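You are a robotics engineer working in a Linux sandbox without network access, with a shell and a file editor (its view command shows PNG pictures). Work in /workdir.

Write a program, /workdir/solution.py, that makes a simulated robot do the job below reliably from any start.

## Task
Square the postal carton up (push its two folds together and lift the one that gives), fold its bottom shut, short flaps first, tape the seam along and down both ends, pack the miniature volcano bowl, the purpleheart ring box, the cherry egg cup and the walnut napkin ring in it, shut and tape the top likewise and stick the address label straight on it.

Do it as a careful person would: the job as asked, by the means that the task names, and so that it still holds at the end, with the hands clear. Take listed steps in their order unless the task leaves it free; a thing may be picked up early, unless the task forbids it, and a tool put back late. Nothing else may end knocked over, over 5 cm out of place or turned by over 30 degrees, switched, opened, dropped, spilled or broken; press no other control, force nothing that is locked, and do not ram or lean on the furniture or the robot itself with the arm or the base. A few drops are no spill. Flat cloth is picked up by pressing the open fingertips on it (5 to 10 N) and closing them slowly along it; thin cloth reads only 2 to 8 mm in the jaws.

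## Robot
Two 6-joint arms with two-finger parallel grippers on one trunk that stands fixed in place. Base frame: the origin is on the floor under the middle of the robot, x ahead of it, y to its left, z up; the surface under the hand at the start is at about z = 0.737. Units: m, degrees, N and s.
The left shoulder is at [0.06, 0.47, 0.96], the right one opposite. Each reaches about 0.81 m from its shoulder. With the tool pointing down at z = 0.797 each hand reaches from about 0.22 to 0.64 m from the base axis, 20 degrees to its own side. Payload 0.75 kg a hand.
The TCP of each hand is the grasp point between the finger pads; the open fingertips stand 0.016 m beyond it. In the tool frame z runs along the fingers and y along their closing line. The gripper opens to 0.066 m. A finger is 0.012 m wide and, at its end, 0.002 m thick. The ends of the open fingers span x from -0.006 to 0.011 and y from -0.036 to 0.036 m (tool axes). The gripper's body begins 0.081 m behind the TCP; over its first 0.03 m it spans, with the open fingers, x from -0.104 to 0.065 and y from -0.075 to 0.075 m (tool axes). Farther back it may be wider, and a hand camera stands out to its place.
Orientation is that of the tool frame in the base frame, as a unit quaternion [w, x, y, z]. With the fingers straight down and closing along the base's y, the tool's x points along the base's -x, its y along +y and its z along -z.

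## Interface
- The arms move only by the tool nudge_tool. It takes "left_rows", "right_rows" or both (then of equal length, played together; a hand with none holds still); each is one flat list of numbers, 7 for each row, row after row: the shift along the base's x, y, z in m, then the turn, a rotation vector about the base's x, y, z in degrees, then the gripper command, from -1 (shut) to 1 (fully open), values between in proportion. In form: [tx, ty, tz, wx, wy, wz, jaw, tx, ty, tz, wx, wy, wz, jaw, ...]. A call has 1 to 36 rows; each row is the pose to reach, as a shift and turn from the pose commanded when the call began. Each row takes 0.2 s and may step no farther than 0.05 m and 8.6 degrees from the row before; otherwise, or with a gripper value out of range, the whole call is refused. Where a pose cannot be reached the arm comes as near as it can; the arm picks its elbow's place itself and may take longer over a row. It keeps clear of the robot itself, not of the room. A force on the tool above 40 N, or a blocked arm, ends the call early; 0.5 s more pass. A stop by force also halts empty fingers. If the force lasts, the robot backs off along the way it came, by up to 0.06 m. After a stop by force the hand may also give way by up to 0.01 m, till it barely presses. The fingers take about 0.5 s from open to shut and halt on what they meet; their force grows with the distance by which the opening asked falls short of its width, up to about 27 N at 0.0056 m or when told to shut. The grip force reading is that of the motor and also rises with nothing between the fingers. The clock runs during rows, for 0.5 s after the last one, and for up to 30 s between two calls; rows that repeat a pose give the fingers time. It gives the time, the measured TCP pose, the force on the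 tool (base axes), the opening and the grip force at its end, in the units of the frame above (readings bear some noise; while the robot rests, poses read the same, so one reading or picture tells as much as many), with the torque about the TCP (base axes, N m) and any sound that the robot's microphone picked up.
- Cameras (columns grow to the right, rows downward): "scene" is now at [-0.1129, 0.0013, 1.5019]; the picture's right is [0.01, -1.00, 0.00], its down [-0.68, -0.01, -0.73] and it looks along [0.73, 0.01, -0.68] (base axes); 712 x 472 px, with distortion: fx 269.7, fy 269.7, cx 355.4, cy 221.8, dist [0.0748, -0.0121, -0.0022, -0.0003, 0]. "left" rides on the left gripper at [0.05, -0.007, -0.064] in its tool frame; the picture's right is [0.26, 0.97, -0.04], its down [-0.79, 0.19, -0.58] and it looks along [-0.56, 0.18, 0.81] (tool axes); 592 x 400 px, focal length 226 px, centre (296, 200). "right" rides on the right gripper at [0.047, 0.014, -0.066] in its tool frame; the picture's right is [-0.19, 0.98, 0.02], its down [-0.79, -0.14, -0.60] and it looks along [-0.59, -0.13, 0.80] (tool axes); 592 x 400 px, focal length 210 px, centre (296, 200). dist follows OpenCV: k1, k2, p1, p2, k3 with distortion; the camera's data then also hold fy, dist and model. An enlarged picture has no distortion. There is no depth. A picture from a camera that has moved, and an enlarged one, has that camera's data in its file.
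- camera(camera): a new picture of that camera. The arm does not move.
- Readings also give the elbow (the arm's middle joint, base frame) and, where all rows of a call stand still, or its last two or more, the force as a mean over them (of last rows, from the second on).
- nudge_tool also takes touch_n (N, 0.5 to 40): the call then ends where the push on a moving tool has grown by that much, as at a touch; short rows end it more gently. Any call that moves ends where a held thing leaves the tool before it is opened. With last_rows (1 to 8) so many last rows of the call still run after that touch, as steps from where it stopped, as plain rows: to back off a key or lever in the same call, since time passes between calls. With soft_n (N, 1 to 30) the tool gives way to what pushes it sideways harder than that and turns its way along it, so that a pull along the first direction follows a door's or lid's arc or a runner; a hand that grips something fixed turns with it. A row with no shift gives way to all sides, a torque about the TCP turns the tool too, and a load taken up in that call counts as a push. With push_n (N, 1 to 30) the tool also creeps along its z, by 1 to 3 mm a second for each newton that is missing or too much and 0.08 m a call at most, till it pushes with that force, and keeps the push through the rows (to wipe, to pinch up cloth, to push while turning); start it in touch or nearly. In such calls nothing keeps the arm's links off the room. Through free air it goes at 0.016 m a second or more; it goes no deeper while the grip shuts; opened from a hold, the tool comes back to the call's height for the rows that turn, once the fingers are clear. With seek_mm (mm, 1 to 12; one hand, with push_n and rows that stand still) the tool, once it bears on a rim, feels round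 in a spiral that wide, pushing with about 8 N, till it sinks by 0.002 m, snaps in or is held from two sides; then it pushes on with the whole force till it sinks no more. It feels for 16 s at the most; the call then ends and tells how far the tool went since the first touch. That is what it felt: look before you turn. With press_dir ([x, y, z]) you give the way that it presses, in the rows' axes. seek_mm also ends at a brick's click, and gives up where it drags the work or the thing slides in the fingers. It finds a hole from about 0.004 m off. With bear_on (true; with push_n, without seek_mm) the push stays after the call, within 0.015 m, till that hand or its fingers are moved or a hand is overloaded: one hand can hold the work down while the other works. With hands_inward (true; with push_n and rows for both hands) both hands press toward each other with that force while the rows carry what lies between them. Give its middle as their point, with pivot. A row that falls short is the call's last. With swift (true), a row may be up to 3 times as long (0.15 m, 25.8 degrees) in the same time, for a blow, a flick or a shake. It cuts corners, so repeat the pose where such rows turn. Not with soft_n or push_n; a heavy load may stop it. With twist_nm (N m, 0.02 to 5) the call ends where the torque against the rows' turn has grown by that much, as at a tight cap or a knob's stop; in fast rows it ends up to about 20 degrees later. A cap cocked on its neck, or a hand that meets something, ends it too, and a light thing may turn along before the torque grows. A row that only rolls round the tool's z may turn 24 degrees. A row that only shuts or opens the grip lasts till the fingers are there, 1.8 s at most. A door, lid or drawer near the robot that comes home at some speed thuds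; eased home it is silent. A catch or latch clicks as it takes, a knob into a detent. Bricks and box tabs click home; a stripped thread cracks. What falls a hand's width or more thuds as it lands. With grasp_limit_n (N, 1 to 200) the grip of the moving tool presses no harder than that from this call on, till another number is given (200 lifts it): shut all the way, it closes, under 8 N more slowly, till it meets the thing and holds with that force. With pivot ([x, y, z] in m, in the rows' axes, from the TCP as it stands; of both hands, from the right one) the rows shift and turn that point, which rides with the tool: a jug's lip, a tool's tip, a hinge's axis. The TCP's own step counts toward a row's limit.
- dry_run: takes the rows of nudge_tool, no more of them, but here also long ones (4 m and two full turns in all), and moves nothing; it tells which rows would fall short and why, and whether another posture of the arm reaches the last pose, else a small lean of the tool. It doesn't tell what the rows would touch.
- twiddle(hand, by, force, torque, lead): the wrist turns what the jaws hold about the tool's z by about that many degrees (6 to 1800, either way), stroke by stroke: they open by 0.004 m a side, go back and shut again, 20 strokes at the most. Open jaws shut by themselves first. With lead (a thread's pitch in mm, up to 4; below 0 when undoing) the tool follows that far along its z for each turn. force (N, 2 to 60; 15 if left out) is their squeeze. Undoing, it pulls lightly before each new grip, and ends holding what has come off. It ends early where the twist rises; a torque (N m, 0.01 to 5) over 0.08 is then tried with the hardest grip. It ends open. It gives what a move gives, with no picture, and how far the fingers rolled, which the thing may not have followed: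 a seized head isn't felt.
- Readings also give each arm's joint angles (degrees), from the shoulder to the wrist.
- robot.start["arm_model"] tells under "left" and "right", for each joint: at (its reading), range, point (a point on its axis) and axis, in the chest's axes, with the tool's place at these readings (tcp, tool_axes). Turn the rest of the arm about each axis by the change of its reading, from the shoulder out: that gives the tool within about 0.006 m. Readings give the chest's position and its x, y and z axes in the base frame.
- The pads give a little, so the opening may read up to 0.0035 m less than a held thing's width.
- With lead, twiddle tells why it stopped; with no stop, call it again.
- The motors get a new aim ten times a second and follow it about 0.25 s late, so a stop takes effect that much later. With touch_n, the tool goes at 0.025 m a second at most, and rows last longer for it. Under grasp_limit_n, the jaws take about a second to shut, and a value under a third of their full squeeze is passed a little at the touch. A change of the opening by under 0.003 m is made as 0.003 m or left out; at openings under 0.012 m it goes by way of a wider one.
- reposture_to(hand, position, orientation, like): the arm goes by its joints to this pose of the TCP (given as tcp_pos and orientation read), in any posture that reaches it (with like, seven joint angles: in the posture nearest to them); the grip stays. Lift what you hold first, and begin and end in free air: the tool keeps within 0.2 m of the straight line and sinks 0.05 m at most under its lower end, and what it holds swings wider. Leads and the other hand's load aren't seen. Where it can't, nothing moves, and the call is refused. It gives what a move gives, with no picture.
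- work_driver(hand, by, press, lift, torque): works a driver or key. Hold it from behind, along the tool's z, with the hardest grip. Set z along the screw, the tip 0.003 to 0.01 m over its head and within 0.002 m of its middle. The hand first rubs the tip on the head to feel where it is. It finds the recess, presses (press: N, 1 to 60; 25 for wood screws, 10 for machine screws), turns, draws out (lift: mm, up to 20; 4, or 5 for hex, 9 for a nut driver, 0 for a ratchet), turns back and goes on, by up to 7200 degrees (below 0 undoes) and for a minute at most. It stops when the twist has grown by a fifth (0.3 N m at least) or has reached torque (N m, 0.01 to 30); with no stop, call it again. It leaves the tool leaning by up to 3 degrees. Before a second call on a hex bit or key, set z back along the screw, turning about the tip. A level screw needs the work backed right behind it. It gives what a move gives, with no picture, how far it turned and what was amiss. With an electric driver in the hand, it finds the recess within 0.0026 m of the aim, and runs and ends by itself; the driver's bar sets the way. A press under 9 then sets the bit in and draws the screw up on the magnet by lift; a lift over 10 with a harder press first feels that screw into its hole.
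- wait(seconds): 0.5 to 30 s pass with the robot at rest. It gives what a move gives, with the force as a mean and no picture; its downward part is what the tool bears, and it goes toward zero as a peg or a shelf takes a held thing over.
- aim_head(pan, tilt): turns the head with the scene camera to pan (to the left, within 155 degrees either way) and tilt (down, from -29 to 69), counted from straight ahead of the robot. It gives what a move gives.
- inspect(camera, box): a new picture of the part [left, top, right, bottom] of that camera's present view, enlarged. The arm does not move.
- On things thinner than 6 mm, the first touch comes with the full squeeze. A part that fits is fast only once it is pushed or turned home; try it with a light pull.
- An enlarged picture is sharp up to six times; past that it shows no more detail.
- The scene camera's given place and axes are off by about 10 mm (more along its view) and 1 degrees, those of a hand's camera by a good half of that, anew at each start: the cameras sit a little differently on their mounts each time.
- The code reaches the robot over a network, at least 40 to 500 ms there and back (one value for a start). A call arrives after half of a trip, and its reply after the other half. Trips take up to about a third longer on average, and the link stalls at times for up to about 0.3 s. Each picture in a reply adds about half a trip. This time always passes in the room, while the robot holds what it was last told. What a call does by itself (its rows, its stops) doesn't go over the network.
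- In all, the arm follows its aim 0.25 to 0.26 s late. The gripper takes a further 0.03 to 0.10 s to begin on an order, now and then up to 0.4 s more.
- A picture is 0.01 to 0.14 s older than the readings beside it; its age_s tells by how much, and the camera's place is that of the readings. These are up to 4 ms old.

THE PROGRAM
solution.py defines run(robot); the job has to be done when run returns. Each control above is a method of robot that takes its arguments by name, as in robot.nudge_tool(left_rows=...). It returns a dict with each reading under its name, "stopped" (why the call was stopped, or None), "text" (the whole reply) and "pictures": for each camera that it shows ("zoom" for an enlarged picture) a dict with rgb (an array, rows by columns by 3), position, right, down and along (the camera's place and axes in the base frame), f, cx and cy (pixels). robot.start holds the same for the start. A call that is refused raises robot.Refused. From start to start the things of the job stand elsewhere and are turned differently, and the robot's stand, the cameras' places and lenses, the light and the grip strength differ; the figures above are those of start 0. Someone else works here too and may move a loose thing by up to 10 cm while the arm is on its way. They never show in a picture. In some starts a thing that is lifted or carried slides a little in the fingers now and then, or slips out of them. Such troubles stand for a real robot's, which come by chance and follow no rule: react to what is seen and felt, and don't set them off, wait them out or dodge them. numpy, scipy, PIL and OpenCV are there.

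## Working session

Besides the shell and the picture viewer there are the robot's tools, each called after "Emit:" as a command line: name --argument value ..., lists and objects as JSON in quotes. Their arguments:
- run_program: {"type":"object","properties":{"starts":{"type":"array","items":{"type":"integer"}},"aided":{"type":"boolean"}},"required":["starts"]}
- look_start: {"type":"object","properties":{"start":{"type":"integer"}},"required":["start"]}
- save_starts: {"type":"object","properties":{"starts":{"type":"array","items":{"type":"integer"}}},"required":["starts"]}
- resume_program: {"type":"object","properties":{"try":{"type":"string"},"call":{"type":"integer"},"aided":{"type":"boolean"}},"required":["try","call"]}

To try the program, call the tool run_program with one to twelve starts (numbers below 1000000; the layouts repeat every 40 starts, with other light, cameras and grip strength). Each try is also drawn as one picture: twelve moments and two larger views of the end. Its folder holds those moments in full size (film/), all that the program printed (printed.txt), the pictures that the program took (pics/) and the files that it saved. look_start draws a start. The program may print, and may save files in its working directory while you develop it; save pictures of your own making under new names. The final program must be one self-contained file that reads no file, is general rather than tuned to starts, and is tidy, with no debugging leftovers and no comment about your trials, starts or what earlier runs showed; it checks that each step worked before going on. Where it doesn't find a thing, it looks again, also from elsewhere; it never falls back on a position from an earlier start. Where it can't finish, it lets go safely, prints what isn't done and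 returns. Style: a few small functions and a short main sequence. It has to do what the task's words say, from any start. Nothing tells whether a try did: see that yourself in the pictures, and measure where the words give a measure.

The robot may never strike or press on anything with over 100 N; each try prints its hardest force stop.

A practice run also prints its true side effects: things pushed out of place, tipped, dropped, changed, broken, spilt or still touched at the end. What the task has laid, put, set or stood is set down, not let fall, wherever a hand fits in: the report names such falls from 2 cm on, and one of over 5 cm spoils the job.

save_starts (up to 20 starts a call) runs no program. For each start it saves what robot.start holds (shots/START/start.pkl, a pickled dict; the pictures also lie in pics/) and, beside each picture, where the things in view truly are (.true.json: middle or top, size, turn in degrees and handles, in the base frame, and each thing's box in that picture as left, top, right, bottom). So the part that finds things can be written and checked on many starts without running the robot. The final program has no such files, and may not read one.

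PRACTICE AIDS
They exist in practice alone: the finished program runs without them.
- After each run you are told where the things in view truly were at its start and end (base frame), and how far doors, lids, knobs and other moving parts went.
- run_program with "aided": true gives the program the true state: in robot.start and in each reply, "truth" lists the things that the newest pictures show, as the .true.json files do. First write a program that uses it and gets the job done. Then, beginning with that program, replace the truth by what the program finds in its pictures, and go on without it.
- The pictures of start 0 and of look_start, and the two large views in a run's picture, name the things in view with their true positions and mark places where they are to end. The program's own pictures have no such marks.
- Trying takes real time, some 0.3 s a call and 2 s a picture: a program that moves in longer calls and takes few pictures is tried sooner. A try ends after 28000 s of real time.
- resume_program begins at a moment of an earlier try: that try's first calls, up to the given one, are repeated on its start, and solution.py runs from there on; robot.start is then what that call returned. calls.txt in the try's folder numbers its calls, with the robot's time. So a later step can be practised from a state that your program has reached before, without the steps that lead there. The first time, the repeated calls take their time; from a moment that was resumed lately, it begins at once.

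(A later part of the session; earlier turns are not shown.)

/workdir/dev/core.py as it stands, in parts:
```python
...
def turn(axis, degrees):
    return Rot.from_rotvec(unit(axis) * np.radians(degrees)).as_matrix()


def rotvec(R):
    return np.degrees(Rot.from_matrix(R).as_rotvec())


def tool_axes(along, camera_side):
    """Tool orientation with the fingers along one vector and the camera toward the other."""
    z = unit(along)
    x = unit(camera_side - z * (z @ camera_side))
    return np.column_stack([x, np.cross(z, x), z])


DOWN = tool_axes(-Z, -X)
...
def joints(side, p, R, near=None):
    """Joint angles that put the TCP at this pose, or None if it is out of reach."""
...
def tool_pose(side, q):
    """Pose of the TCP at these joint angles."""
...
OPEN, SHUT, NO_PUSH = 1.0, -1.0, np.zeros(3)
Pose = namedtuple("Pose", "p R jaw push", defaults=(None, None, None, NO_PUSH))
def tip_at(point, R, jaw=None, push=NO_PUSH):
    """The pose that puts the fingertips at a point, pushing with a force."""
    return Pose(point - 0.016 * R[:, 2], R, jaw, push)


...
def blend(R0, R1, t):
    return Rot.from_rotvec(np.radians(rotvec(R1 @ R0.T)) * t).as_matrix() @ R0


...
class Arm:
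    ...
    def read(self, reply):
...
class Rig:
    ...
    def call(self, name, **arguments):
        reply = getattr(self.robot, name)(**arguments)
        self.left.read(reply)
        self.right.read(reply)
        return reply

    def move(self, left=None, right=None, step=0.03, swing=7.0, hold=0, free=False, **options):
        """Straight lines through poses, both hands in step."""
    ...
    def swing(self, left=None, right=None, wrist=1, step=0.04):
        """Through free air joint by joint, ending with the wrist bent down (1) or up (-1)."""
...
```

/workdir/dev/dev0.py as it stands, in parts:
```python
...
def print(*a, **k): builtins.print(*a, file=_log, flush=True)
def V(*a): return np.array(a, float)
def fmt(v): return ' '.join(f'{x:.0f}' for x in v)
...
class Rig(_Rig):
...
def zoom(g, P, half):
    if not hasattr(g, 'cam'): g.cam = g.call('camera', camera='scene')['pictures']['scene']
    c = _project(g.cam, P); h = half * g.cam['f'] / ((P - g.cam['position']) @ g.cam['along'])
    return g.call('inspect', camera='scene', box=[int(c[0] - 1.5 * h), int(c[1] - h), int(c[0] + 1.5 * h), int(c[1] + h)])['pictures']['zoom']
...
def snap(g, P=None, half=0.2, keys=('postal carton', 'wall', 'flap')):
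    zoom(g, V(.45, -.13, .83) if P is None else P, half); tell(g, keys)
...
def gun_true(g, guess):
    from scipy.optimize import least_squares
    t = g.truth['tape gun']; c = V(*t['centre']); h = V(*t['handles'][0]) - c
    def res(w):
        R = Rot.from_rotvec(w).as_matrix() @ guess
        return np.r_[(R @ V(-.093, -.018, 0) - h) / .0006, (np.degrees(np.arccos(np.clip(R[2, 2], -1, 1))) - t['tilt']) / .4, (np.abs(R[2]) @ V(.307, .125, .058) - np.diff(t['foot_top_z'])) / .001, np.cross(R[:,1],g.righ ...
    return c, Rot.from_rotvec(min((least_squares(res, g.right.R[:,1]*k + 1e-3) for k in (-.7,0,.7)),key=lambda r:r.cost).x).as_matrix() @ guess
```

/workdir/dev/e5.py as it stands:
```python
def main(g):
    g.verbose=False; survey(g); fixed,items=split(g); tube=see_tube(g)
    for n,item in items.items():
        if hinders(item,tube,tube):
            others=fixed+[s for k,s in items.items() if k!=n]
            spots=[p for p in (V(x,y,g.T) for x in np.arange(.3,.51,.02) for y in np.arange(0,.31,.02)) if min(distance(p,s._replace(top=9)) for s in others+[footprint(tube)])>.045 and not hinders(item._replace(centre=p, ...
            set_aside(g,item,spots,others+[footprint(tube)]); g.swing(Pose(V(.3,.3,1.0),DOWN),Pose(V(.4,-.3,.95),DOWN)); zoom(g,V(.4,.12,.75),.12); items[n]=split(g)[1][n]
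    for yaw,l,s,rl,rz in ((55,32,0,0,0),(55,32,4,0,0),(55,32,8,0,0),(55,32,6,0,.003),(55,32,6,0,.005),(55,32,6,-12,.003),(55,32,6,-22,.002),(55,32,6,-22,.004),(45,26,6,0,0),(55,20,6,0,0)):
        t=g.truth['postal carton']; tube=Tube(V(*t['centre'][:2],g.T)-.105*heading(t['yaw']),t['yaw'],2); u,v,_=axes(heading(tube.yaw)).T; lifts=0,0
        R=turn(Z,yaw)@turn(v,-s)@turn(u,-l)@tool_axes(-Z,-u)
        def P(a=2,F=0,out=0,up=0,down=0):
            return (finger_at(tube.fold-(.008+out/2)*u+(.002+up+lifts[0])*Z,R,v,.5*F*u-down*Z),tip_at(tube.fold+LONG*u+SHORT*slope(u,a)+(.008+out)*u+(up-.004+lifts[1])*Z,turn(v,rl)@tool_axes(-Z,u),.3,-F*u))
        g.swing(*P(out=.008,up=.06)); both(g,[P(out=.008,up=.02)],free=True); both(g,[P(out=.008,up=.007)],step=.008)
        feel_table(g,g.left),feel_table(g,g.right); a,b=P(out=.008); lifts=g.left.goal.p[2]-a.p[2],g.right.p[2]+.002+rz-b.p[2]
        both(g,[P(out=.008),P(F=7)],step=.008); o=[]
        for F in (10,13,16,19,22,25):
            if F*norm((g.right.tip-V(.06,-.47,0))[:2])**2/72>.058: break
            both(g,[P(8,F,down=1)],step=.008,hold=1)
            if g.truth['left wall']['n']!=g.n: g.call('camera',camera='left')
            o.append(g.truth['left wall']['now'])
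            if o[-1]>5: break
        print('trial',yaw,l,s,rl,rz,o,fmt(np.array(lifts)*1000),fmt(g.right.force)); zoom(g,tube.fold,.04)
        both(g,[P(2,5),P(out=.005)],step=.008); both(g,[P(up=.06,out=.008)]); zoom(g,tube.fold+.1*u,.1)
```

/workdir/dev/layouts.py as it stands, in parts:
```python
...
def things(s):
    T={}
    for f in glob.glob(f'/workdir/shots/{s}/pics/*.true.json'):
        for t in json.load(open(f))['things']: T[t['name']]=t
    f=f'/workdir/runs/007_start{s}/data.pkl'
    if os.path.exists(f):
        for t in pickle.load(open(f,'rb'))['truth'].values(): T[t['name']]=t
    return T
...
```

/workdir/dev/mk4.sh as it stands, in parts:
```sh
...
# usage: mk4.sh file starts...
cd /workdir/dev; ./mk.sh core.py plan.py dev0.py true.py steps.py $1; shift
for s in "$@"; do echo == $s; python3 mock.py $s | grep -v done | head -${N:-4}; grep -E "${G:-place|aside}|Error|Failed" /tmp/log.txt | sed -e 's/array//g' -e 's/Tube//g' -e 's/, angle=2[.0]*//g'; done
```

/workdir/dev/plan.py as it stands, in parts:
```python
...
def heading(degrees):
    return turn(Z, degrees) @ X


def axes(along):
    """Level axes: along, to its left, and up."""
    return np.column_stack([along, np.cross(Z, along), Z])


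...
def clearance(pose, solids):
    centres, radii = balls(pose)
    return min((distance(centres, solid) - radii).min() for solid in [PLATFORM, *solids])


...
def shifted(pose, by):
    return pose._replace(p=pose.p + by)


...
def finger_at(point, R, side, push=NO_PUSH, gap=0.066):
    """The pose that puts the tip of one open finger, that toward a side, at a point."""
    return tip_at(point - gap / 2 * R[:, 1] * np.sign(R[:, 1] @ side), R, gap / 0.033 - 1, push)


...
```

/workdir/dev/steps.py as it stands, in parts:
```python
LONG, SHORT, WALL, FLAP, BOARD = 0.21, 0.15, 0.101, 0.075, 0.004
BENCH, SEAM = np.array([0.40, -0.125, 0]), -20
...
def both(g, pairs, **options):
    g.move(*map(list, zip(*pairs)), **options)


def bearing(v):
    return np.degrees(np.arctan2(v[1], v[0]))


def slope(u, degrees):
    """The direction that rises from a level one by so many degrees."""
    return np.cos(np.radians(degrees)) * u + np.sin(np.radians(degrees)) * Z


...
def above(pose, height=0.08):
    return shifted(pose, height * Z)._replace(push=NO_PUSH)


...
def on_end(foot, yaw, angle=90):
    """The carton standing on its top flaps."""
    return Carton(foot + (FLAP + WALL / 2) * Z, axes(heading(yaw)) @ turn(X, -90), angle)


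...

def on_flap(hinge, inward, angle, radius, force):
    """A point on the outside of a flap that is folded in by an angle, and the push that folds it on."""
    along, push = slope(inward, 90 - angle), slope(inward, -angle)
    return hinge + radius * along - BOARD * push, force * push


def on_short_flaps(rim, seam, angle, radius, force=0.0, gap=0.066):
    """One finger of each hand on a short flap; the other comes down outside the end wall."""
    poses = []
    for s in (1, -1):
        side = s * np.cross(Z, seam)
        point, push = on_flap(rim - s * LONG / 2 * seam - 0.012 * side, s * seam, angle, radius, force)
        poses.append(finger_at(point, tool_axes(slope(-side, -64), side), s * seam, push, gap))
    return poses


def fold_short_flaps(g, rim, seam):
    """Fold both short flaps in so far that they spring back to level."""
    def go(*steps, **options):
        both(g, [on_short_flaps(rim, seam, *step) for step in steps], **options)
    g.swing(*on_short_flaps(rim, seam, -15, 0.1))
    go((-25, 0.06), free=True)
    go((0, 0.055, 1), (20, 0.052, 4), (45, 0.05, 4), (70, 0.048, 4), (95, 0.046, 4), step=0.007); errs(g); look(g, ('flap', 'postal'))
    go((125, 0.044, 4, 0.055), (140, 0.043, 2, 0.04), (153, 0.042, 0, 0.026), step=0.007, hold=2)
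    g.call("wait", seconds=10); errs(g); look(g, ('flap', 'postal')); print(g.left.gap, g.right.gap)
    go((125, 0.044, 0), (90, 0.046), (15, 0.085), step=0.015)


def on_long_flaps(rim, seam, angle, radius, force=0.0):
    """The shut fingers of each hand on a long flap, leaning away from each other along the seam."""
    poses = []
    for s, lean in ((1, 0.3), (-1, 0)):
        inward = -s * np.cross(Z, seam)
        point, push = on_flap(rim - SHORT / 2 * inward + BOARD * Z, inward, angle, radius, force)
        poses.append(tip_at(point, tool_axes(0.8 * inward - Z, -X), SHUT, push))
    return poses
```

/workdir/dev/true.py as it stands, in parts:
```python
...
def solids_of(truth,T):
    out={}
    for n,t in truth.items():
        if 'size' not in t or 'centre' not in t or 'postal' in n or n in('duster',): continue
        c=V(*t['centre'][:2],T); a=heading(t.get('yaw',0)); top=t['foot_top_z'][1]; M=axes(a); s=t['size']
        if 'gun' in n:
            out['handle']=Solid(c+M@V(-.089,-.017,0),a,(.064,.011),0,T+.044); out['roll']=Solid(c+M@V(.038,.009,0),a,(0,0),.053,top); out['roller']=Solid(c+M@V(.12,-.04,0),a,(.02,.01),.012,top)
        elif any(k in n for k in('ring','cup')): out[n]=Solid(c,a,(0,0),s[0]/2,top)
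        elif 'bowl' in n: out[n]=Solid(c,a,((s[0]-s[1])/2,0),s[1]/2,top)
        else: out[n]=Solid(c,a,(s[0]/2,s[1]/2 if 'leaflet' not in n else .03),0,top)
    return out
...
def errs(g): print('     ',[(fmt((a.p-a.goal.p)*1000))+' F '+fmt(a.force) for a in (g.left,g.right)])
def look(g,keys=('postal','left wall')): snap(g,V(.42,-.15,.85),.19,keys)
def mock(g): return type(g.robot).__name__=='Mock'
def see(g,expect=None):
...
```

View /workdir/pics/m.png

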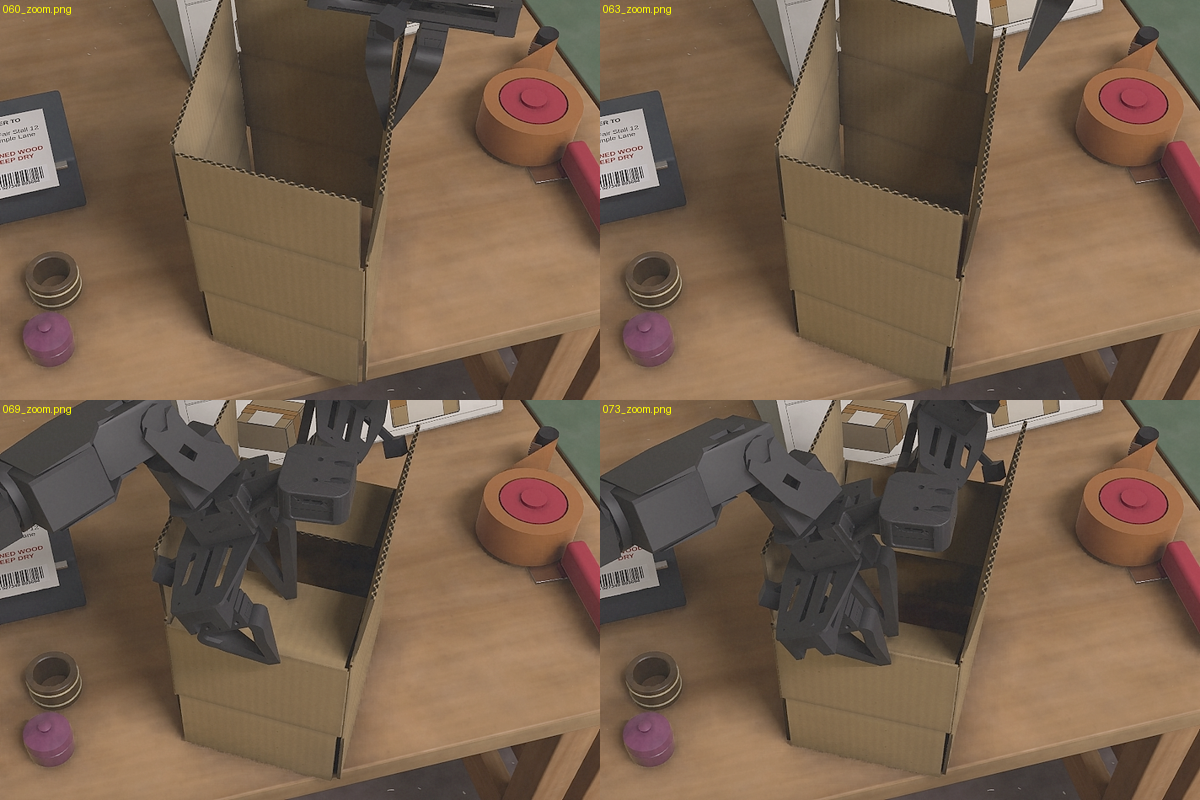

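```bash
cd /workdir; ls runs/060_start23 runs/060_start23/film; cat dev/layouts.py | head -30; cat dev/tools.py
```

```text
runs/060_start23:
calls.pkl
calls.txt
film
film.png
log.txt
pics
printed.txt
solution.py
start.pkl
states.pkl
truth.pkl

runs/060_start23/film:
00_0s.png
01_9s.png
02_14s.png
03_25s.png
04_31s.png
05_46s.png
06_54s.png
07_71s.png
08_79s.png
09_98s.png
10_103s.png
11_119s.png
import pickle,json,glob,os,numpy as np,cv2
def things(s):
    T={}
    for f in glob.glob(f'/workdir/shots/{s}/pics/*.true.json'):
        for t in json.load(open(f))['things']: T[t['name']]=t
    f=f'/workdir/runs/007_start{s}/data.pkl'
    if os.path.exists(f):
        for t in pickle.load(open(f,'rb'))['truth'].values(): T[t['name']]=t
    return T
if __name__=='__main__':
  W=np.full((5*190,4*370,3),255,np.uint8); names=set()
  for s in range(20):
    T=things(s); im=W[s//4*190:s//4*190+190,s%4*370:s%4*370+370]; names|=set(T)
    px=lambda p:(int((.55-p[1])*300),int((.8-p[0])*300))
    for x in np.arange(.2,.8,.1): cv2.line(im,px((x,.55)),px((x,-.65)),(225,)*3)
    for y in np.arange(-.6,.55,.1): cv2.line(im,px((.2,y)),px((.78,y)),(150,)*3 if abs(y)<.01 else (225,)*3)
    def box(c,sz,yaw,col):
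        u=np.array([np.cos(np.radians(yaw)),np.sin(np.radians(yaw))]); v=np.array([-u[1],u[0]])
        cv2.polylines(im,[np.array([px(np.array(c[:2])+a*u*sz[0]/2+b*v*sz[1]/2) for a,b in((1,1),(1,-1),(-1,-1),(-1,1))])],True,col)
    for n,t in T.items():
        if n=='postal carton':
            y=np.radians(t['yaw']); box(np.array(t['centre'][:2])+.075*np.array([np.cos(y),np.sin(y)]),(.36,.251),t['yaw'],(160,100,0))
        elif 'postal' in n or 'size' not in t: continue
        elif any(k in n for k in('bowl','ring','cup')): cv2.circle(im,px(t['centre']),7,(0,160,0),-1)
        else: box(t['centre'],t['size'],t.get('yaw',0),(255,0,0) if 'gun' in n else (0,0,255) if 'label' in n else (0,0,0))
    cv2.putText(im,str(s),(3,14),0,.5,(0,0,0))
  cv2.imwrite('/workdir/pics/m.png',W[...,::-1]); print([n for n in names if 'postal' not in n])
import sys, json, glob, numpy as np, cv2
sys.path.insert(0,'/workdir/dev')
from PIL import Image
X,Y,Z=np.eye(3)
def project(cam, P):
    d = np.asarray(P, float) - cam['position']
    x, y, z = d @ cam['right'], d @ cam['down'], d @ cam['along']
    x, y = x / z, y / z
    if 'dist' in cam:
        k1, k2, p1, p2, k3 = cam['dist']; r2 = x * x + y * y; s = 1 + k1 * r2 + k2 * r2 * r2 + k3 * r2 ** 3
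        x, y = x * s + 2 * p1 * x * y + p2 * (r2 + 2 * x * x), y * s + p1 * (r2 + 2 * y * y) + 2 * p2 * x * y
    return np.stack([cam['cx'] + cam['f'] * x, cam['cy'] + cam.get('fy', cam['f']) * y], -1)
def load(f):
    c={k:(np.array(v) if isinstance(v,list) else v) for k,v in json.load(open(f.replace('.png','.json'))).items()}
    c['rgb']=np.array(Image.open(f).convert('RGB')); return c
def rect(cam,o,a,b,ra,rb,res,grid=0.02,gamma=0.7):
    A,B=np.meshgrid(np.arange(ra[0],ra[1],res),np.arange(rb[0],rb[1],res))
    uv=project(cam,o+A[...,None]*a+B[...,None]*b).astype(np.float32)
    im=cv2.remap(cam['rgb'],uv[...,0],uv[...,1],cv2.INTER_LINEAR)
    im=(255*(im/255.)**gamma).astype(np.uint8)
    if grid:
        ov=im.copy()
        for k in range(int(np.ceil(ra[0]/grid)),int(ra[1]/grid)+1):
            x=int(round((k*grid-ra[0])/res)); cv2.line(ov,(x,0),(x,im.shape[0]),(0,255,255),1); cv2.putText(im,str(round(k*grid*1000)),(x+1,10),0,0.35,(255,255,0))
        for k in range(int(np.ceil(rb[0]/grid)),int(rb[1]/grid)+1):
            y=int(round((k*grid-rb[0])/res)); cv2.line(ov,(0,y),(im.shape[1],y),(0,255,255),1); cv2.putText(im,str(round(k*grid*1000)),(0,y-1),0,0.35,(255,255,0))
        im=cv2.addWeighted(im,0.75,ov,0.25,0)
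    return im
def save(im,f='/workdir/pics/m.png'): Image.fromarray(im).save(f)
```

```bash
cd /workdir; python3 dev/layouts.py
```

```text
['dovetail jaw', 'red tape gun', 'red hex key', 'cherry egg cup', 'purpleheart ring box', 'duster', 'walnut napkin ring', 'chuck jaws leaflet', 'screw rack', 'address label', 'miniature volcano bowl', 'jaw screw', 'carton leaflet', 'label feeder']
```

View /workdir/runs/060_start23/film/10_103s.png

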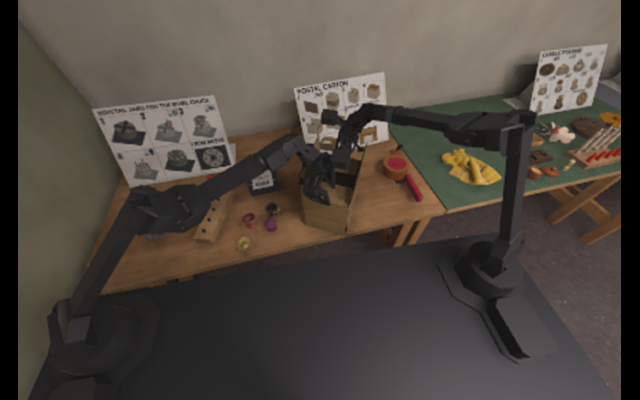

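View /workdir/pics/m.png

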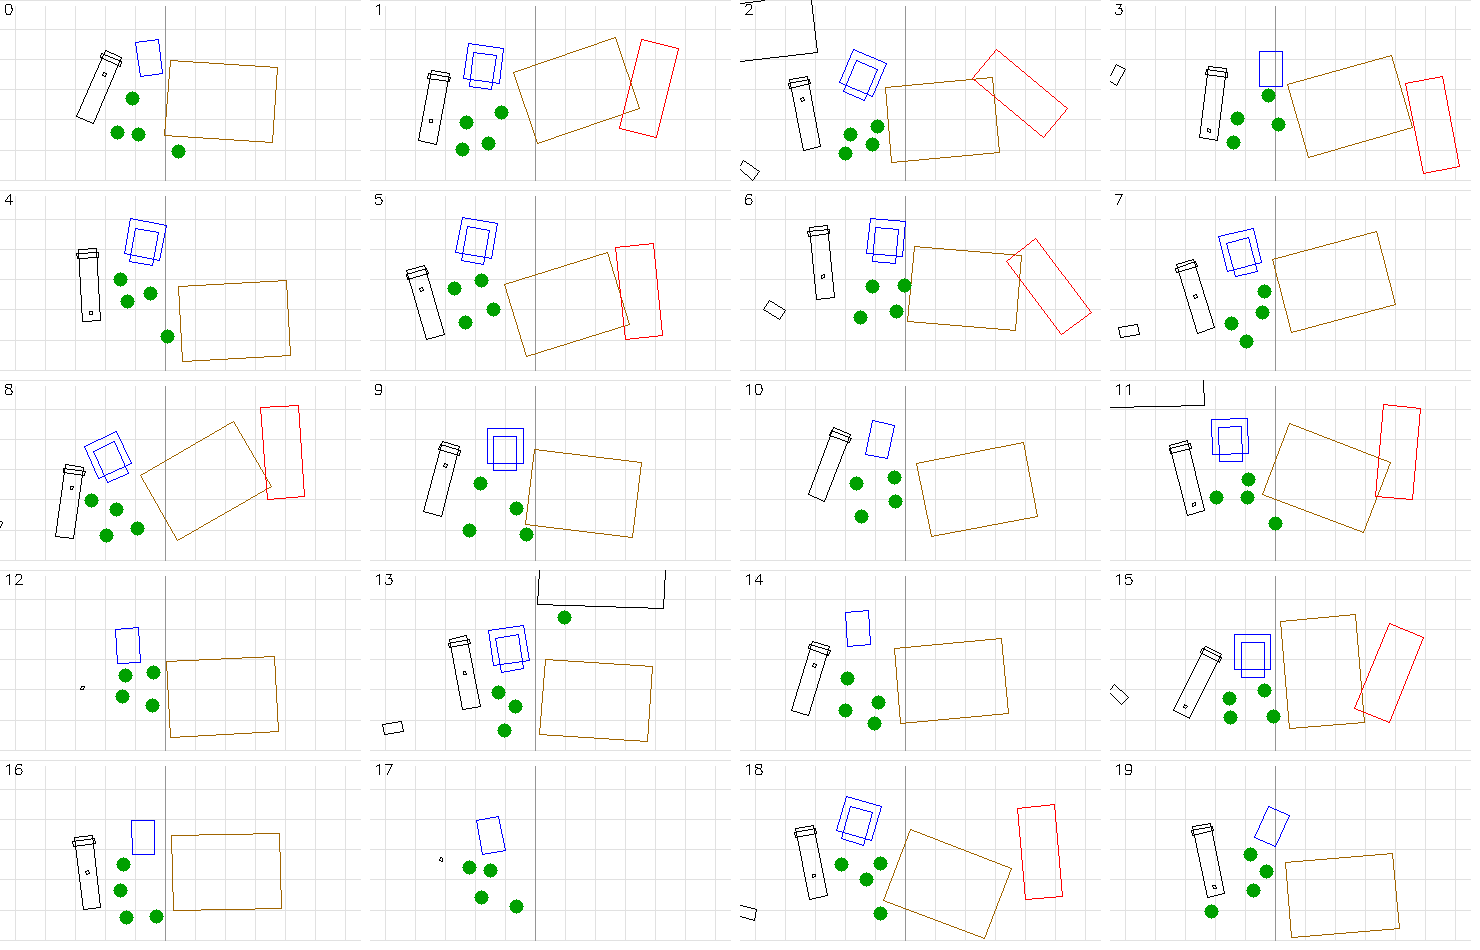

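```bash
cd /workdir/dev && cat > /tmp/a.py <<'E'
exec(open('/workdir/dev/core.py').read()+open('/workdir/dev/plan.py').read()+open('/workdir/dev/steps.py').read())
np.set_printoptions(precision=2,suppress=True,linewidth=200)
G=np.array([[.674,0,.739],[0,-1,0],[.739,0,-.674]]); o=np.array([.145,.03,.143])
def gun(m,d,s,h,phi):
    x=slope(d,phi-90); z=np.cross(Z,d); R=np.column_stack([x,np.cross(z,x),z])@G.T
    return Pose(m+s*d+h*Z-R@o,R,-.3)
T=.74
for c,seam in(((.40,-.125),-20),((.39,-.08),-20),((.39,-.08),-10),((.38,-.07),0),((.38,-.07),10)):
  for H in(.18,.11):
    m=np.array([*c,T+H]); d=-heading(seam); out=[]
    for s,h,phi in((-.135,-.05,0),(.121,0,-60),(.121,-.055,-60),(.15,-.055,-60)):
        P=gun(m,d,s,h,phi); q=joints('right',P.p,P.R)
        out.append(f"{' '.join('%d'%a for a in q[[0,1,3,4,5,6]])} c{clearance(P,[])*1000:.0f}" if q is not None else 'X')
    print(c,seam,H,' | '.join(out),P.p-.2*P.R[:,2])
E
python3 /tmp/a.py
```

```text
(0.4, -0.125) -20 0.18 20 25 60 33 66 -55 c421 | 103 9 105 -74 69 40 c176 | 103 14 110 -78 67 50 c121 | 106 16 106 -76 70 50 c121 [-0.06 -0.09  1.07]
(0.4, -0.125) -20 0.11 20 26 72 37 56 -64 c376 | 103 15 111 -79 67 53 c106 | 103 22 113 -83 65 63 c51 | 106 25 109 -80 68 61 c51 [-0.06 -0.09  1.  ]
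(0.39, -0.08) -20 0.18 26 28 57 31 64 -49 c414 | 103 17 94 -73 70 36 c176 | 103 21 98 -76 68 46 c121 | 106 24 94 -74 71 45 c121 [-0.07 -0.05  1.07]
(0.39, -0.08) -20 0.11 26 28 69 35 53 -57 c368 | 103 22 99 -77 67 48 c106 | 103 29 101 -81 66 57 c51 | 106 31 97 -78 69 55 c51 [-0.07 -0.05  1.  ]
(0.39, -0.08) -10 0.18 26 39 38 33 76 -53 c423 | 105 4 111 -77 62 40 c176 | 105 9 116 -83 61 52 c121 | 109 12 113 -80 64 51 c121 [-0.06 -0.13  1.07]
(0.39, -0.08) -10 0.11 26 37 55 36 64 -62 c378 | 105 11 117 -84 60 55 c106 | 105 19 119 -90 60 66 c51 | 109 21 116 -86 63 64 c51 [-0.06 -0.13  1.  ]
(0.38, -0.07) 0 0.18 X | 108 -6 124 -82 55 41 c176 | 108 0 129 -90 54 55 c121 | 113 1 127 -86 58 55 c121 [-0.06 -0.19  1.07]
(0.38, -0.07) 0 0.11 29 46 37 37 74 -63 c379 | 108 2 130 -92 54 59 c106 | 108 11 133 -100 56 73 c51 | 113 12 131 -95 59 72 c51 [-0.06 -0.19  1.  ]
(0.38, -0.07) 10 0.18 X | 106 -20 138 -86 45 39 c176 | 106 -12 144 -99 46 58 c121 | 114 -11 143 -93 52 57 c121 [-0.03 -0.27  1.07]
(0.38, -0.07) 10 0.11 X | 106 -10 145 -103 47 64 c106 | 106 1 148 -115 52 82 c51 | 114 2 147 -107 55 80 c51 [-0.03 -0.27  1.  ]
```

```bash
cd /workdir && for r in 036 037 038; do echo "## $r"; sed -n '/^def run/,$p' runs/${r}_start18/solution.py | cut -c1-260; grep -E "roller|heard" runs/${r}_start18/log.txt | cut -c1-120 | head -14; done
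```

```text
## 036
def run(robot):
    g = Rig(robot); T=g.T
    g.m=(hinge(g,'front')[0]+hinge(g,'back')[0])/2+.002*Z; g.d=hinge(g,'right')[1]; t=dict(centre=[.492,-.449],yaw=5)
    gx=dirv(t['yaw']); gy=np.cross(Z,gx); o=V(*t['centre'][:2],T)
    H=o-.05*gx-.017*gy+.029*Z; gx2=dirv(t['yaw']+3); R=tool_axes(lean(gx2,0),gx2); z=R[:,2]; g.G=turn(Y,-30)@R.T@np.column_stack([gx,gy,Z]); g.o=V(.165,.033,.1)
    g.swing(right=tip_at(H-.08*z+.03*Z,R,.6))
    g.move(right=tip_at(H+.022*z,R),free=True)
    g.move(right=Pose(jaw=SHUT),hold=2); snap(g,H,.15,('gun',)); measure(g)
    R2=tool_axes(-Z,gx2)
    g.move(right=tip_at(H+.22*Z,R2,None,4.4*Z),step=.02); snap(g,H+.2*Z,.2,('gun',)); measure(g)
    g.swing(right=tip_at(H+.25*Z,DOWN)); measure(g)
    g.move(right=gun(g,-.17,.0,0)); snap(g,V(.42,-.2,1.0),.25,('gun',)); measure(g)
  roller(box) -447 -84 -150 phi -90 skew,roll -0 57 in tool 194 39 -10 -0 0 2
  roller(box) -386 -88 134 phi -167 skew,roll 48 31 in tool 177 -21 -49 -54 21 -4
  roller(box) -290 253 160 phi 137 skew,roll -48 32 in tool 179 -10 -46 -53 19 -1
  roller(box) -260 -92 30 phi -37 skew,roll 26 -41 in tool 187 13 85 -14 -30 -7
## 037
def run(robot):
    g = Rig(robot); T=g.T; g.G=turn(Y,-47)@np.diag([1,-1,-1.]); measure(g)
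    E=g.m-.1*g.d
    def look(P=E): snap(g,P,.11,('postal','bottom flap')); measure(g,False); print([k for k,t in g.truth.items() if t['n']==g.n and 'flap' not in k and 'wall' not in k])
    g.move(right=gun(g,-.17,.0,0)); measure(g)
    g.move(right=gun(g,-.14,-.04,0),free=True); look()
    g.move(right=gun(g,-.122,-.04,0,2),step=.005); look()
    g.move(right=gun(g,-.122,-.01,0,2),step=.005); look()
    g.move(right=[gun(g,-.122,0,0,2),gun(g,-.118,.009,0,2,-2),gun(g,-.11,.012,0,1,-4),gun(g,-.07,.012,0,1,-4)],step=.005); look()
    g.move(right=[gun(g,-.07,.06,0)],step=.005); look()
  roller(box) -263 203 -28 phi 21 skew,roll 17 38 in tool 144 34 142 -1 -48 0
  roller(box) -174 -0 4 phi -0 skew,roll 1 0 in tool 145 30 143 0 -48 0
  roller(box) -140 -3 -34 phi 0 skew,roll -1 -1 in tool 145 30 144 -0 -48 -0
  roller(box) -121 0 -39 phi -0 skew,roll -1 -0 in tool 146 30 142 -0 -48 0
  roller(box) -121 2 -7 phi -0 skew,roll -1 0 in tool 146 30 142 0 -48 0
  ! 143 ['heard: rip']
  roller(box) -114 0 4 phi -8 skew,roll -0 1 in tool 150 10 144 1 -47 -6
  roller(box) -63 4 58 phi 0 skew,roll -2 1 in tool 149 30 144 -1 -47 -0
## 038
def run(robot):
    g = Rig(robot); T=g.T; g.verbose=False
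    def look(s=0): snap(g,g.m+s*g.d,.11,('postal','t bottom flap','k bottom flap')); measure(g,False); g.say(g.right)
    g.move(right=[gun(g,-.122,0.004,0,1),gun(g,-.116,.014,0,1),gun(g,-.10,.014,0,1,-1),gun(g,-.09,.012,0,1,-4)],step=.005); look(-.05)
    g.move(right=[gun(g,-.05,.012,0,1,-4)],step=.005); look(-.05)
    g.move(right=[gun(g,0,.012,0,1,-4)],step=.005); look()
    n=np.cross(Z,g.d); L=g.left
    g.move(Pose(L.goal.p+.05*Z+.02*g.d),step=.01); look()
    R=tool_axes(lean(-dirv(155),45),Z*-1); P=g.m+.058*n+.04*g.d
    g.move(tip_at(P+.04*Z,R,SHUT),free=True); g.move(tip_at(P+.002*Z,R,SHUT,-8*Z),step=.008); g.say(L)
    g.move(right=[gun(g,.06,.012,0,1,-4)],step=.005); look(.05)
    g.move(right=[gun(g,.11,.012,0,1,-4)],step=.005); look(.05)
  ! 143 ['heard: rip']
  roller(box) -87 0 12 phi 0 skew,roll 0 0 in tool 146 30 143 0 -48 0
  ! 146 ['heard: rip, rip']
  roller(box) -47 0 12 phi 0 skew,roll 0 0 in tool 146 30 143 -0 -48 0
  ! 148 ['heard: rip']
  roller(box) 1 0 12 phi 0 skew,roll -1 -0 in tool 146 29 143 -0 -48 0
  roller(box) 1 1 12 phi -0 skew,roll -0 -0 in tool 147 27 143 0 -48 -1
  ! 154 ['heard: rip, rip']
  roller(box) 60 0 12 phi 0 skew,roll -1 -0 in tool 147 28 143 -0 -47 -0
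  ! 156 ['heard: rip']
  roller(box) 116 6 9 phi 0 skew,roll -1 1 in tool 152 33 142 -1 -47 -0
```

```bash
cd /workdir/dev && python3 - <<'E'
s=open('steps.py').read()
i=s.index('def on_flap(')
s=s[:i]
open('steps.py','w').write(s.rstrip()+'\n')
open('steps2.py','w').write('''

def on_flap(hinge, inward, angle, radius, force):
    """A point on the outside of a flap that is folded in by an angle, and the push that folds it on."""
    along, push = slope(inward, 90 - angle), slope(inward, -angle)
    return hinge + radius * along - BOARD * push, force * push


def on_short_flaps(rim, seam, angle, radius, force=0.0, gap=0.066):
    """One finger of each hand on a short flap; the other comes down outside the end wall."""
    poses = []
    for s in (1, -1):
        side = s * np.cross(Z, seam)
        point, push = on_flap(rim - s * LONG / 2 * seam - 0.012 * side, s * seam, angle, radius, force)
        poses.append(finger_at(point, tool_axes(slope(-side, -64), side), s * seam, push, gap))
    return poses


def fold_short_flaps(g, rim, seam):
    """Fold both short flaps in so far that they spring back to level."""
    def go(*steps, **options):
        both(g, [on_short_flaps(rim, seam, *step) for step in steps], **options)
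    g.swing(*on_short_flaps(rim, seam, -15, 0.1))
    go((-25, 0.06), free=True)
    go((0, 0.055, 1), (20, 0.052, 4), (45, 0.048, 4), (70, 0.044, 4), (95, 0.04, 4), step=0.007); errs(g); look(g, ('flap', 'postal'))
    go((125, 0.04, 4), (140, 0.042, 3, 0.05), (155, 0.044, 0, 0.024), step=0.007, hold=2)
    g.call("wait", seconds=10); errs(g); look(g, ('flap', 'postal')); print(g.left.gap, g.right.gap)
    go((125, 0.04, 0), (90, 0.04), (15, 0.085), step=0.015)


def on_long_flaps(rim, seam, angle, radius, force=0.0):
    """Both open fingers of each hand on a long flap."""
    poses = []
    for inward in (np.cross(seam, Z), np.cross(Z, seam)):
        point, push = on_flap(rim - SHORT / 2 * inward + BOARD * Z - 0.02 * seam, inward, angle, radius, force)
        poses.append(tip_at(point, tool_axes(slope(inward, -38), -Z), OPEN, push))
    return poses


def fold_long_flaps(g, rim, seam):
    def go(*steps, **options):
        both(g, [on_long_flaps(rim, seam, *step) for step in steps], **options)
    g.swing(*on_long_flaps(rim, seam, -45, 0.12))
    go((-55, 0.07), free=True)
    go((-25, 0.058), (0, 0.058, 3), (20, 0.058, 6), (45, 0.058, 6), (70, 0.056, 6), (90, 0.052, 7), step=0.007)
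    g.call("wait", seconds=8); errs(g); look(g, ('flap', 'postal'))
    go((70, 0.056), (20, 0.07), (-45, 0.12), step=0.015)


def astride(lid, seam, force=0.0):
    """One left finger on each long flap, at the near end of the seam."""
    return tip_at(lid - 0.055 * seam + 0.002 * Z, tool_axes(slope(seam, -50), -Z), OPEN, -force * Z)


def beside(lid, seam, force=0.0):
    """Both left fingers on the left long flap, clear of the tape."""
    left = np.cross(Z, seam)
    return tip_at(lid + 0.056 * left - 0.015 * seam + 0.002 * Z, tool_axes(slope(-left, -38), -Z), OPEN, -force * Z)


def press(g, pose):
    g.move(above(pose, 0.06), free=True)
    g.move([pose._replace(push=pose.push / 2), pose], step=0.008)


Frame = namedtuple("Frame", "p R")
ROLLER, NOSE, GRIP = np.array([[0.141, -0.05, 0.029], [0.153, -0.05, 0], [-0.05, -0.017, 0.023]])
WEIGHT = 4.4 * Z


def on_gun(gun, droop, slip=0.0):
    """The right hand on the handle of the tape gun, which has its nose on the table and droops by an angle."""
    nose = gun.p + gun.R @ NOSE
    point = nose + gun.R @ turn(Y, droop) @ (GRIP - slip * X - NOSE)
    return Pose(point, tool_axes(-Z, gun.R[:, 0]), SHUT, WEIGHT * min(1, droop / 48))


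def wrist_within(pose, sign):
    """The pose with the wrist rolled one way round, and short of its stop."""
    q = joints("right", pose.p, pose.R)
    q[6] = sign * min(sign * q[6] % 360, 173)
    return pose._replace(R=tool_pose("right", q)[1])


def gun_way(gun, slip=0.0):
    first = on_gun(gun, 0)
    sign = np.sign(joints("right", first.p, first.R)[6])
    way = [wrist_within(on_gun(gun, droop, slip), sign) for droop in (0, 12, 24, 36, 48)]
    return way + [shifted(way[-1], 0.04 * Z), way[0]._replace(p=way[0].p + 0.3 * Z, push=WEIGHT)]


CARRY = Pose(np.array([0.4, -0.45, 1.12]), DOWN, SHUT, WEIGHT)


def take_gun(g, gun):
    way = gun_way(gun)
    g.swing(right=CARRY._replace(jaw=OPEN))
    g.swing(right=above(way[0], 0.15)._replace(jaw=OPEN))
    g.move(right=above(way[0], 0.045)._replace(jaw=0.6), free=True)
    g.move(right=[way[0]._replace(jaw=0.6), way[0]], step=0.012, hold=3)
    print('gap', g.right.gap)
    g.move(right=way[1:], step=0.02)
    g.swing(right=CARRY)


def put_gun(g, gun):
    way = gun_way(gun, 0.012)[::-1]
    g.move(right=CARRY)
    g.swing(right=way[0])
    g.move(right=way[1])
    g.move(right=way[2:], step=0.012); errs(g); snap(g, gun.p, .2, ('gun',))
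    g.move(right=way[-1]._replace(jaw=0.6), hold=2)
    g.move(right=above(g.right.goal, 0.15))
    g.swing(right=CARRY._replace(jaw=OPEN))


def rolling(held, lid, seam, along, height, tilt, ahead=0.0, down=0.0):
    """The pose that puts the gun's roller so far along the seam toward the robot, with the handle tilted ahead."""
    way, side = -seam, np.cross(seam, Z)
    nose = slope(way, -90 - tilt)
    R = np.column_stack([nose, np.cross(side, nose), side]) @ held.R.T
    return Pose(lid + along * way + height * Z - R @ (held.p + held.R @ ROLLER), R, SHUT, WEIGHT + ahead * way - down * Z)


def tape(g, held, lid, seam):
    """Roll tape up the far end, along the seam and down the near end, and cut it there."""
    def go(*steps, **options):
        g.move(right=[rolling(held, lid, seam, *step) for step in steps], **{"step": 0.006, **options}); gun_note(g, lid, seam)
    go((-0.15, 0.06, 0), (-0.145, -0.055, 0), step=0.02, free=True)
    go((-0.121, -0.055, 0, 0), (-0.121, -0.055, 0, 6), (-0.121, -0.008, 0, 6))
    go((-0.121, 0.004, 0, 1), (-0.117, 0.018, 0), (-0.097, 0.018, 0), (-0.095, 0.012, 0, 0, 6), (-0.01, 0.012, 0, 1, 6))
    g.move([above(g.left.goal, 0.03), above(shifted(g.left.goal, 0.09 * np.cross(Z, seam)), 0.06)], step=0.015)
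    press(g, beside(lid, seam, 10))
    go((0.06, 0.012, 0, 1, 6), (0.095, 0.012, 35, 0, 6), (0.1, 0.012, 62, 0, 5))
    go((0.115, 0.011, 62, 0, 2), (0.123, 0.004, 62), (0.121, -0.008, 62, -5), (0.121, -0.06, 62, -5))
    go((0.121, -0.06, 40, -5))
    go((0.121, -0.06, 25, -5))
    go((0.16, -0.05, 25), (0.16, 0.08, 25), step=0.015)


def on_walls(centre, M, pitch, force=0.0, out=0.0):
    """The open fingers of both hands on the long walls of the box."""
    return [tip_at(centre + s * (SHORT / 2 + BOARD + 0.002 + out) * M[:, 1], M @ tool_axes(slope(-s * Y, -pitch), -Z), OPEN, -s * force * M[:, 1])
            for s in (1, -1)]


def turn_over(g, centre, seam, to):
    """Squeeze the box between both hands, turn it bottom down and set it on the table."""
    def at(point, angle, force=6, out=0.0):
        M = blend(axes(to.along), axes(seam), angle / 180) @ turn(Y, FLIP * angle)
        return on_walls(point, M, 35 * np.cos(np.radians(angle)), force, out)
    high, low = to.centre + 0.19 * Z, to.centre + (WALL / 2 + BOARD) * Z
    g.swing(*(above(pose, 0.1) for pose in at(centre, 180, 0, 0.06)))
    both(g, [at(centre, 180, 0, 0.02)], free=True)
    both(g, [at(centre, 180, 0), at(centre, 180), at(centre + 0.03 * Z, 180)], step=0.008); errs(g); look(g)
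    both(g, [at(high, angle) for angle in range(180, 89, -15)], step=0.01, swing=5); errs(g); look(g)
    both(g, [at(high, angle) for angle in range(75, -1, -15)], step=0.01, swing=5); errs(g); look(g)
    both(g, [at(low, 0)], step=0.01); errs(g); look(g)
    both(g, [at(low, 0, 0), at(low, 0, 0, 0.02), at(low + 0.15 * Z, 0, 0, 0.05)], step=0.015)
FLIP = 1
''')
t=open('true.py').read()
t+='''
def see_box(g,expect=None):
    look(g,('flap','postal','left wall'))
    if mock(g): return (expect,heading(SEAM))
    t=g.truth['postal carton']; i=g.truth['inside']; u=heading(t['yaw']); u=u*np.sign(u[0])
    P=[V(*g.truth[k]['centre']) for k in('postal carton','back wall')] if g.truth['back wall']['n']==g.n else [V(*i['top'][:2],t['centre'][2])]
    print('  box',np.mean(P,0),round(bearing(u)),len(P),i['n']==g.n)
    return np.mean(P,0),u
def see_gun(g):
    t=g.truth['tape gun']; return Frame(V(*t['centre'][:2],g.T),axes(heading(t['yaw'])))
G0=turn(Y,-48)@np.diag([1,-1,-1.])
def see_held(g):
    a=g.right
    if not mock(g): zoom(g,a.p-.08*Z,.2)
    if mock(g) or g.truth['tape gun']['n']!=g.n: print('no gun'); return Frame(V(.145,.03,.143)-G0@ROLLER,G0)
    c,G=gun_true(g,a.R@G0); h=Frame(a.R.T@(c-.029*G[:,2]-a.p),a.R.T@G); print('held',fmt((h.p+h.R@ROLLER)*1000),fmt(rotvec(h.R@G0.T))); return h
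def gun_note(g,lid,seam):
    a=g.right; snap(g,lid-.03*Z,.13,('postal',))
    if mock(g) or g.truth['tape gun']['n']!=g.n: return
    c,G=gun_true(g,a.R@G0); r=c+G@(ROLLER-.029*Z); B=axes(-seam); x=B.T@G[:,0]; z=B.T@G[:,2]
    print('  roller',fmt(B.T@(r-lid)*1000),'phi',fmt([np.degrees(np.arctan2(x[0],-x[2]))]),'skew,roll',fmt(np.degrees(z[[0,2]])),'tool',fmt(a.R.T@(r-a.p)*1000),'F',fmt(B.T@a.force))
'''
open('true.py','w').write(t)
open('e5.py','w').write('''
def main(g):
    g.verbose=False; c=g.c if hasattr(g,'c') else see(g,on_end(g.bench.centre,160)); gun=see_gun(g)
    fold_short_flaps(g,c.centre+(WALL/2-.003)*Z,-c.axes[:,0]); c,u=see_box(g,c.centre)
    fold_long_flaps(g,c+(WALL/2-.003)*Z,u); c,u=see_box(g,c); lid=c+(WALL/2+.004)*Z
    g.swing(above(astride(lid,u))); press(g,astride(lid,u,11)); c,u=see_box(g,c); lid=c+(WALL/2+.004)*Z
    take_gun(g,gun); held=see_held(g)
    tape(g,held,lid,u)
    g.move(above(g.left.goal)); put_gun(g,gun); print(gun.p,bearing(gun.R[:,0])); snap(g,gun.p,.2,('gun',)); c,u=see_box(g,c)
    turn_over(g,c,u,g.bench); see_box(g,c)
''')
E
./res.py 060_start23 51; cat > mk5.sh <<'E'
#!/bin/bash
# usage: mk5.sh RUN CALL file
cd /workdir/dev; ./res.py $1 $2; ./mk.sh core.py plan.py dev0.py st.py true.py steps.py steps2.py $3; python3 mock.py $1 $2; grep -E "Error|Failed|line" /tmp/log.txt
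E
chmod +x mk5.sh; sed -i 's/steps.py \$1/steps.py steps2.py $1/' mk4.sh; ./mk5.sh 060_start23 51 e5.py
```

```text
/workdir/runs/060_start23 51
/workdir/runs/060_start23 51
  !! limit 81 right -99 sing 72 19 33 0 49 33 72 -54
  !! limit 121 left -99 sing 68 39 47 0 54 57 68 -89
mock done
```

```bash
cd /workdir/dev && python3 - <<'E'
from layouts import things
for s in range(30):
    t=things(s).get('carton leaflet')
    if t: print(s,t['centre'],t['size'],t['yaw'],t['tilt'],t['foot_top_z'])
s=open('steps2.py').read()
s=s.replace("""    go((-0.15, 0.06, 0), (-0.145, -0.055, 0), step=0.02, free=True)
""","""    g.move(right=shifted(rolling(held, lid, seam, -0.14, 0.01, 0), 0.14 * np.cross(seam, Z)), step=0.02)
    go((-0.145, 0, 0), (-0.14, -0.055, 0), step=0.015, free=True)
""")
s=s.replace("g.swing(*(above(pose, 0.1) for pose in at(centre, 180, 0, 0.06)))","g.swing(*(above(pose, 0.06) for pose in at(centre, 180, 0, 0.08)))")
open('steps2.py','w').write(s)
E
./mk5.sh 060_start23 51 e5.py
```

```text
13 [0.774, -0.223, 0.871] [0.42, 0.193, 0.265] -92.0 0 [0.738, 1.003]
/workdir/runs/060_start23 51
  !! limit 122 left -99 sing 68 39 47 0 54 57 68 -89
mock done
```

```bash
cd /workdir/dev && cat > /tmp/a.py <<'E'
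exec(''.join(open(f'/workdir/dev/{f}.py').read() for f in('core','plan','steps','steps2')))
np.set_printoptions(precision=3,suppress=True,linewidth=200)
def Q(side,P):
    q=joints(side,P.p,P.R); return 'X' if q is None else ' '.join('%d'%a for a in q[[0,1,3,4,5,6]])
E
cat /tmp/a.py > /tmp/h.py; cat >> /tmp/a.py <<'E'
for c in((.42,-.128),(.40,-.11)):
  for F in(1,-1):
    print(c,F)
    for a in(180,135,90,45,0):
        M=axes(heading(-20))@turn(Y,F*a); L,R=on_walls(np.array([*c,.93]),M,35*np.cos(np.radians(a))); print(a,Q('left',L),'|',Q('right',R))
E
python3 /tmp/a.py; grep -n "box" /tmp/log.txt | tail -2
```

```text
(0.42, -0.128) 1
180 38 52 45 55 70 94 | 20 1 131 84 38 62
135 38 41 77 92 50 17 | 26 4 146 146 46 -31
90 34 59 55 96 76 -26 | 13 22 138 122 79 -74
45 X | 10 16 124 88 68 -91
0 38 52 45 55 70 -85 | 20 1 131 84 38 -117
(0.42, -0.128) -1
180 38 52 45 55 70 94 | 20 1 131 84 38 62
135 X | 10 16 124 88 68 88
90 34 59 55 96 76 153 | 13 22 138 122 79 105
45 38 41 77 92 50 -162 | 26 4 146 146 46 148
0 38 52 45 55 70 -85 | 20 1 131 84 38 -117
(0.4, -0.11) 1
180 38 45 59 57 66 88 | 25 0 133 88 35 62
135 38 37 86 95 50 11 | 33 3 147 154 45 -35
90 34 54 67 97 77 -32 | 18 21 141 127 79 -76
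45 34 69 24 72 92 -46 | 14 14 128 92 66 -93
0 38 45 59 57 66 -91 | 25 0 133 88 35 -117
(0.4, -0.11) -1
180 38 45 59 57 66 88 | 25 0 133 88 35 62
135 34 69 24 72 92 133 | 14 14 128 92 66 86
90 34 54 67 97 77 147 | 18 21 141 127 79 103
45 38 37 86 95 50 -168 | 33 3 147 154 45 144
0 38 45 59 57 66 -91 | 25 0 133 88 35 -117
```

```bash
cd /workdir/dev && sed -i 's/35 \* np.cos(np.radians(angle)), force, out/np.interp(angle, (0, 30, 75, 135, 180), (35, 5, -8, -15, -35)), force, out/' steps2.py && ./mk5.sh 060_start23 51 e5.py
```

```text
/workdir/runs/060_start23 51
mock done
```

Emit:
resume_program --try "060_start23" --call 51 --aided true

```text
start 23: the program ran to its end; ended at 108 s after 8 calls; force stops 0; side effects: pk carton right is still touched; pk carton left is still touched; pk carton left bottom is still touched; pk carton right bottom is still touched; picture: runs/061_start23/film.png
truly, at the start (base frame, m): postal carton middle [0.464, -0.086, 0.748], turned -92.0 degrees; miniature volcano bowl middle [0.308, 0.203, 0.757], turned 6.0 degrees; postal carton inside top [0.42, -0.085, 0.825], turned -92.0 degrees; purpleheart ring box middle [0.367, 0.11, 0.767], turned -79.0 degrees; cherry egg cup middle [0.395, 0.184, 0.767], turned 90.0 degrees; walnut napkin ring middle [0.436, 0.104, 0.762], turned -62.0 degrees; address label middle [0.56, 0.132, 0.821], turned -82.0 degrees; jaw screw middle [0.415, 0.323, 0.78], turned 167.0 degrees; jaw screw middle [0.37, 0.333, 0.78], turned 167.0 degrees; red hex key middle [0.557, 0.29, 0.803], turned -103.0 degrees; jaw screw middle [0.459, 0.313, 0.78], turned 167.0 degrees; postal carton front bottom flap middle [0.376, -0.083, 0.748], turned to 0.0 degrees (shut 90.0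, open 0.0); postal carton left bottom flap middle [0.381, -0.053, 0.754], turned to 0.0 degrees (shut 90.0, open 0.0); postal carton back bottom flap middle [0.37, -0.233, 0.757], turned to 0.0 degrees (shut 90.0, open 0.0); jaw screw middle [0.504, 0.302, 0.78], turned 167.0 degrees; screw rack middle [0.459, 0.313, 0.765], turned -103.0 degrees
truly, at the end (base frame, m): postal carton middle [0.451, -0.063, 0.874], turned 157.0 degrees; miniature volcano bowl middle [0.308, 0.203, 0.757], turned 6.0 degrees; postal carton inside top [0.421, -0.134, 0.918], turned 157.0 degrees; purpleheart ring box middle [0.367, 0.11, 0.767], turned -79.0 degrees; cherry egg cup middle [0.395, 0.184, 0.767], turned 90.0 degrees; walnut napkin ring middle [0.436, 0.104, 0.762], turned -62.0 degrees; address label middle [0.56, 0.132, 0.821], turned -82.0 degrees; postal carton left bottom flap middle [0.5, -0.168, 0.886], turned to 151.2 degrees (shut 90.0, open 0.0); postal carton right bottom flap middle [0.343, -0.101, 0.892], turned to 142.0 degrees (shut 90.0, open 0.0); postal carton left wall middle [0.517, -0.176, 0.873], turned to 89.0 degrees (shut 90.0, open 0.0); postal carton right wall middle [0.321, -0.091, 0.875], turned to 89.0 degrees (shut 90.0, open 0.0); postal carton left top flap middle [0.516, -0.175, 0.788], turned to -0.0 degrees (shut 90.0, open 0.0); postal carton back wall middle [0.387, -0.203, 0.874], turned to 91.0 degrees (shut 90.0, open 0.0); postal carton right top flap middle [0.32, -0.09, 0.79], turned to 0.0 degrees (shut 90.0, open 0.0); postal carton front bottom flap middle [0.452, -0.063, 0.963], turned to -1.4 degrees (shut 90.0, open 0.0); postal carton back bottom flap middle [0.387, -0.208, 0.962], turned to -6.4 degrees (shut 90.0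, open 0.0)
truly, parts that move: postal carton front bottom flap turns from 90 (shut) to 0 (open) degrees: 0 at the start, -3.1 to 0 on the way, -1.4 at the end; postal carton left bottom flap turns from 90 (shut) to 0 (open) degrees: 0 at the start, 0 to 151.2 on the way, 151.2 at the end; postal carton back bottom flap turns from 90 (shut) to 0 (open) degrees: 0 at the start, -10.1 to 0.1 on the way, -6.4 at the end; postal carton back wall turns from 90 (shut) to 0 (open) degrees: 178 at the start, 45.7 to 178 on the way, 91 at the end; postal carton back top flap turns from 90 (shut) to 0 (open) degrees: 0 at the start, 0 to 0.1 on the way, 0.1 at the end; postal carton left wall turns from 90 (shut) to 0 (open) degrees: 2 at the start, 2 to 134.3 on the way, 89 at the end; postal carton left top flap turns from 90 (shut) to 0 (open) degrees: 0 at the start, 0 to 0 on the way, -0 at the end; postal carton front top flap turns from 90 (shut) to 0 (open) degrees: 0 at the start, 0 to 0.6 on the way, 0.6 at the end
```

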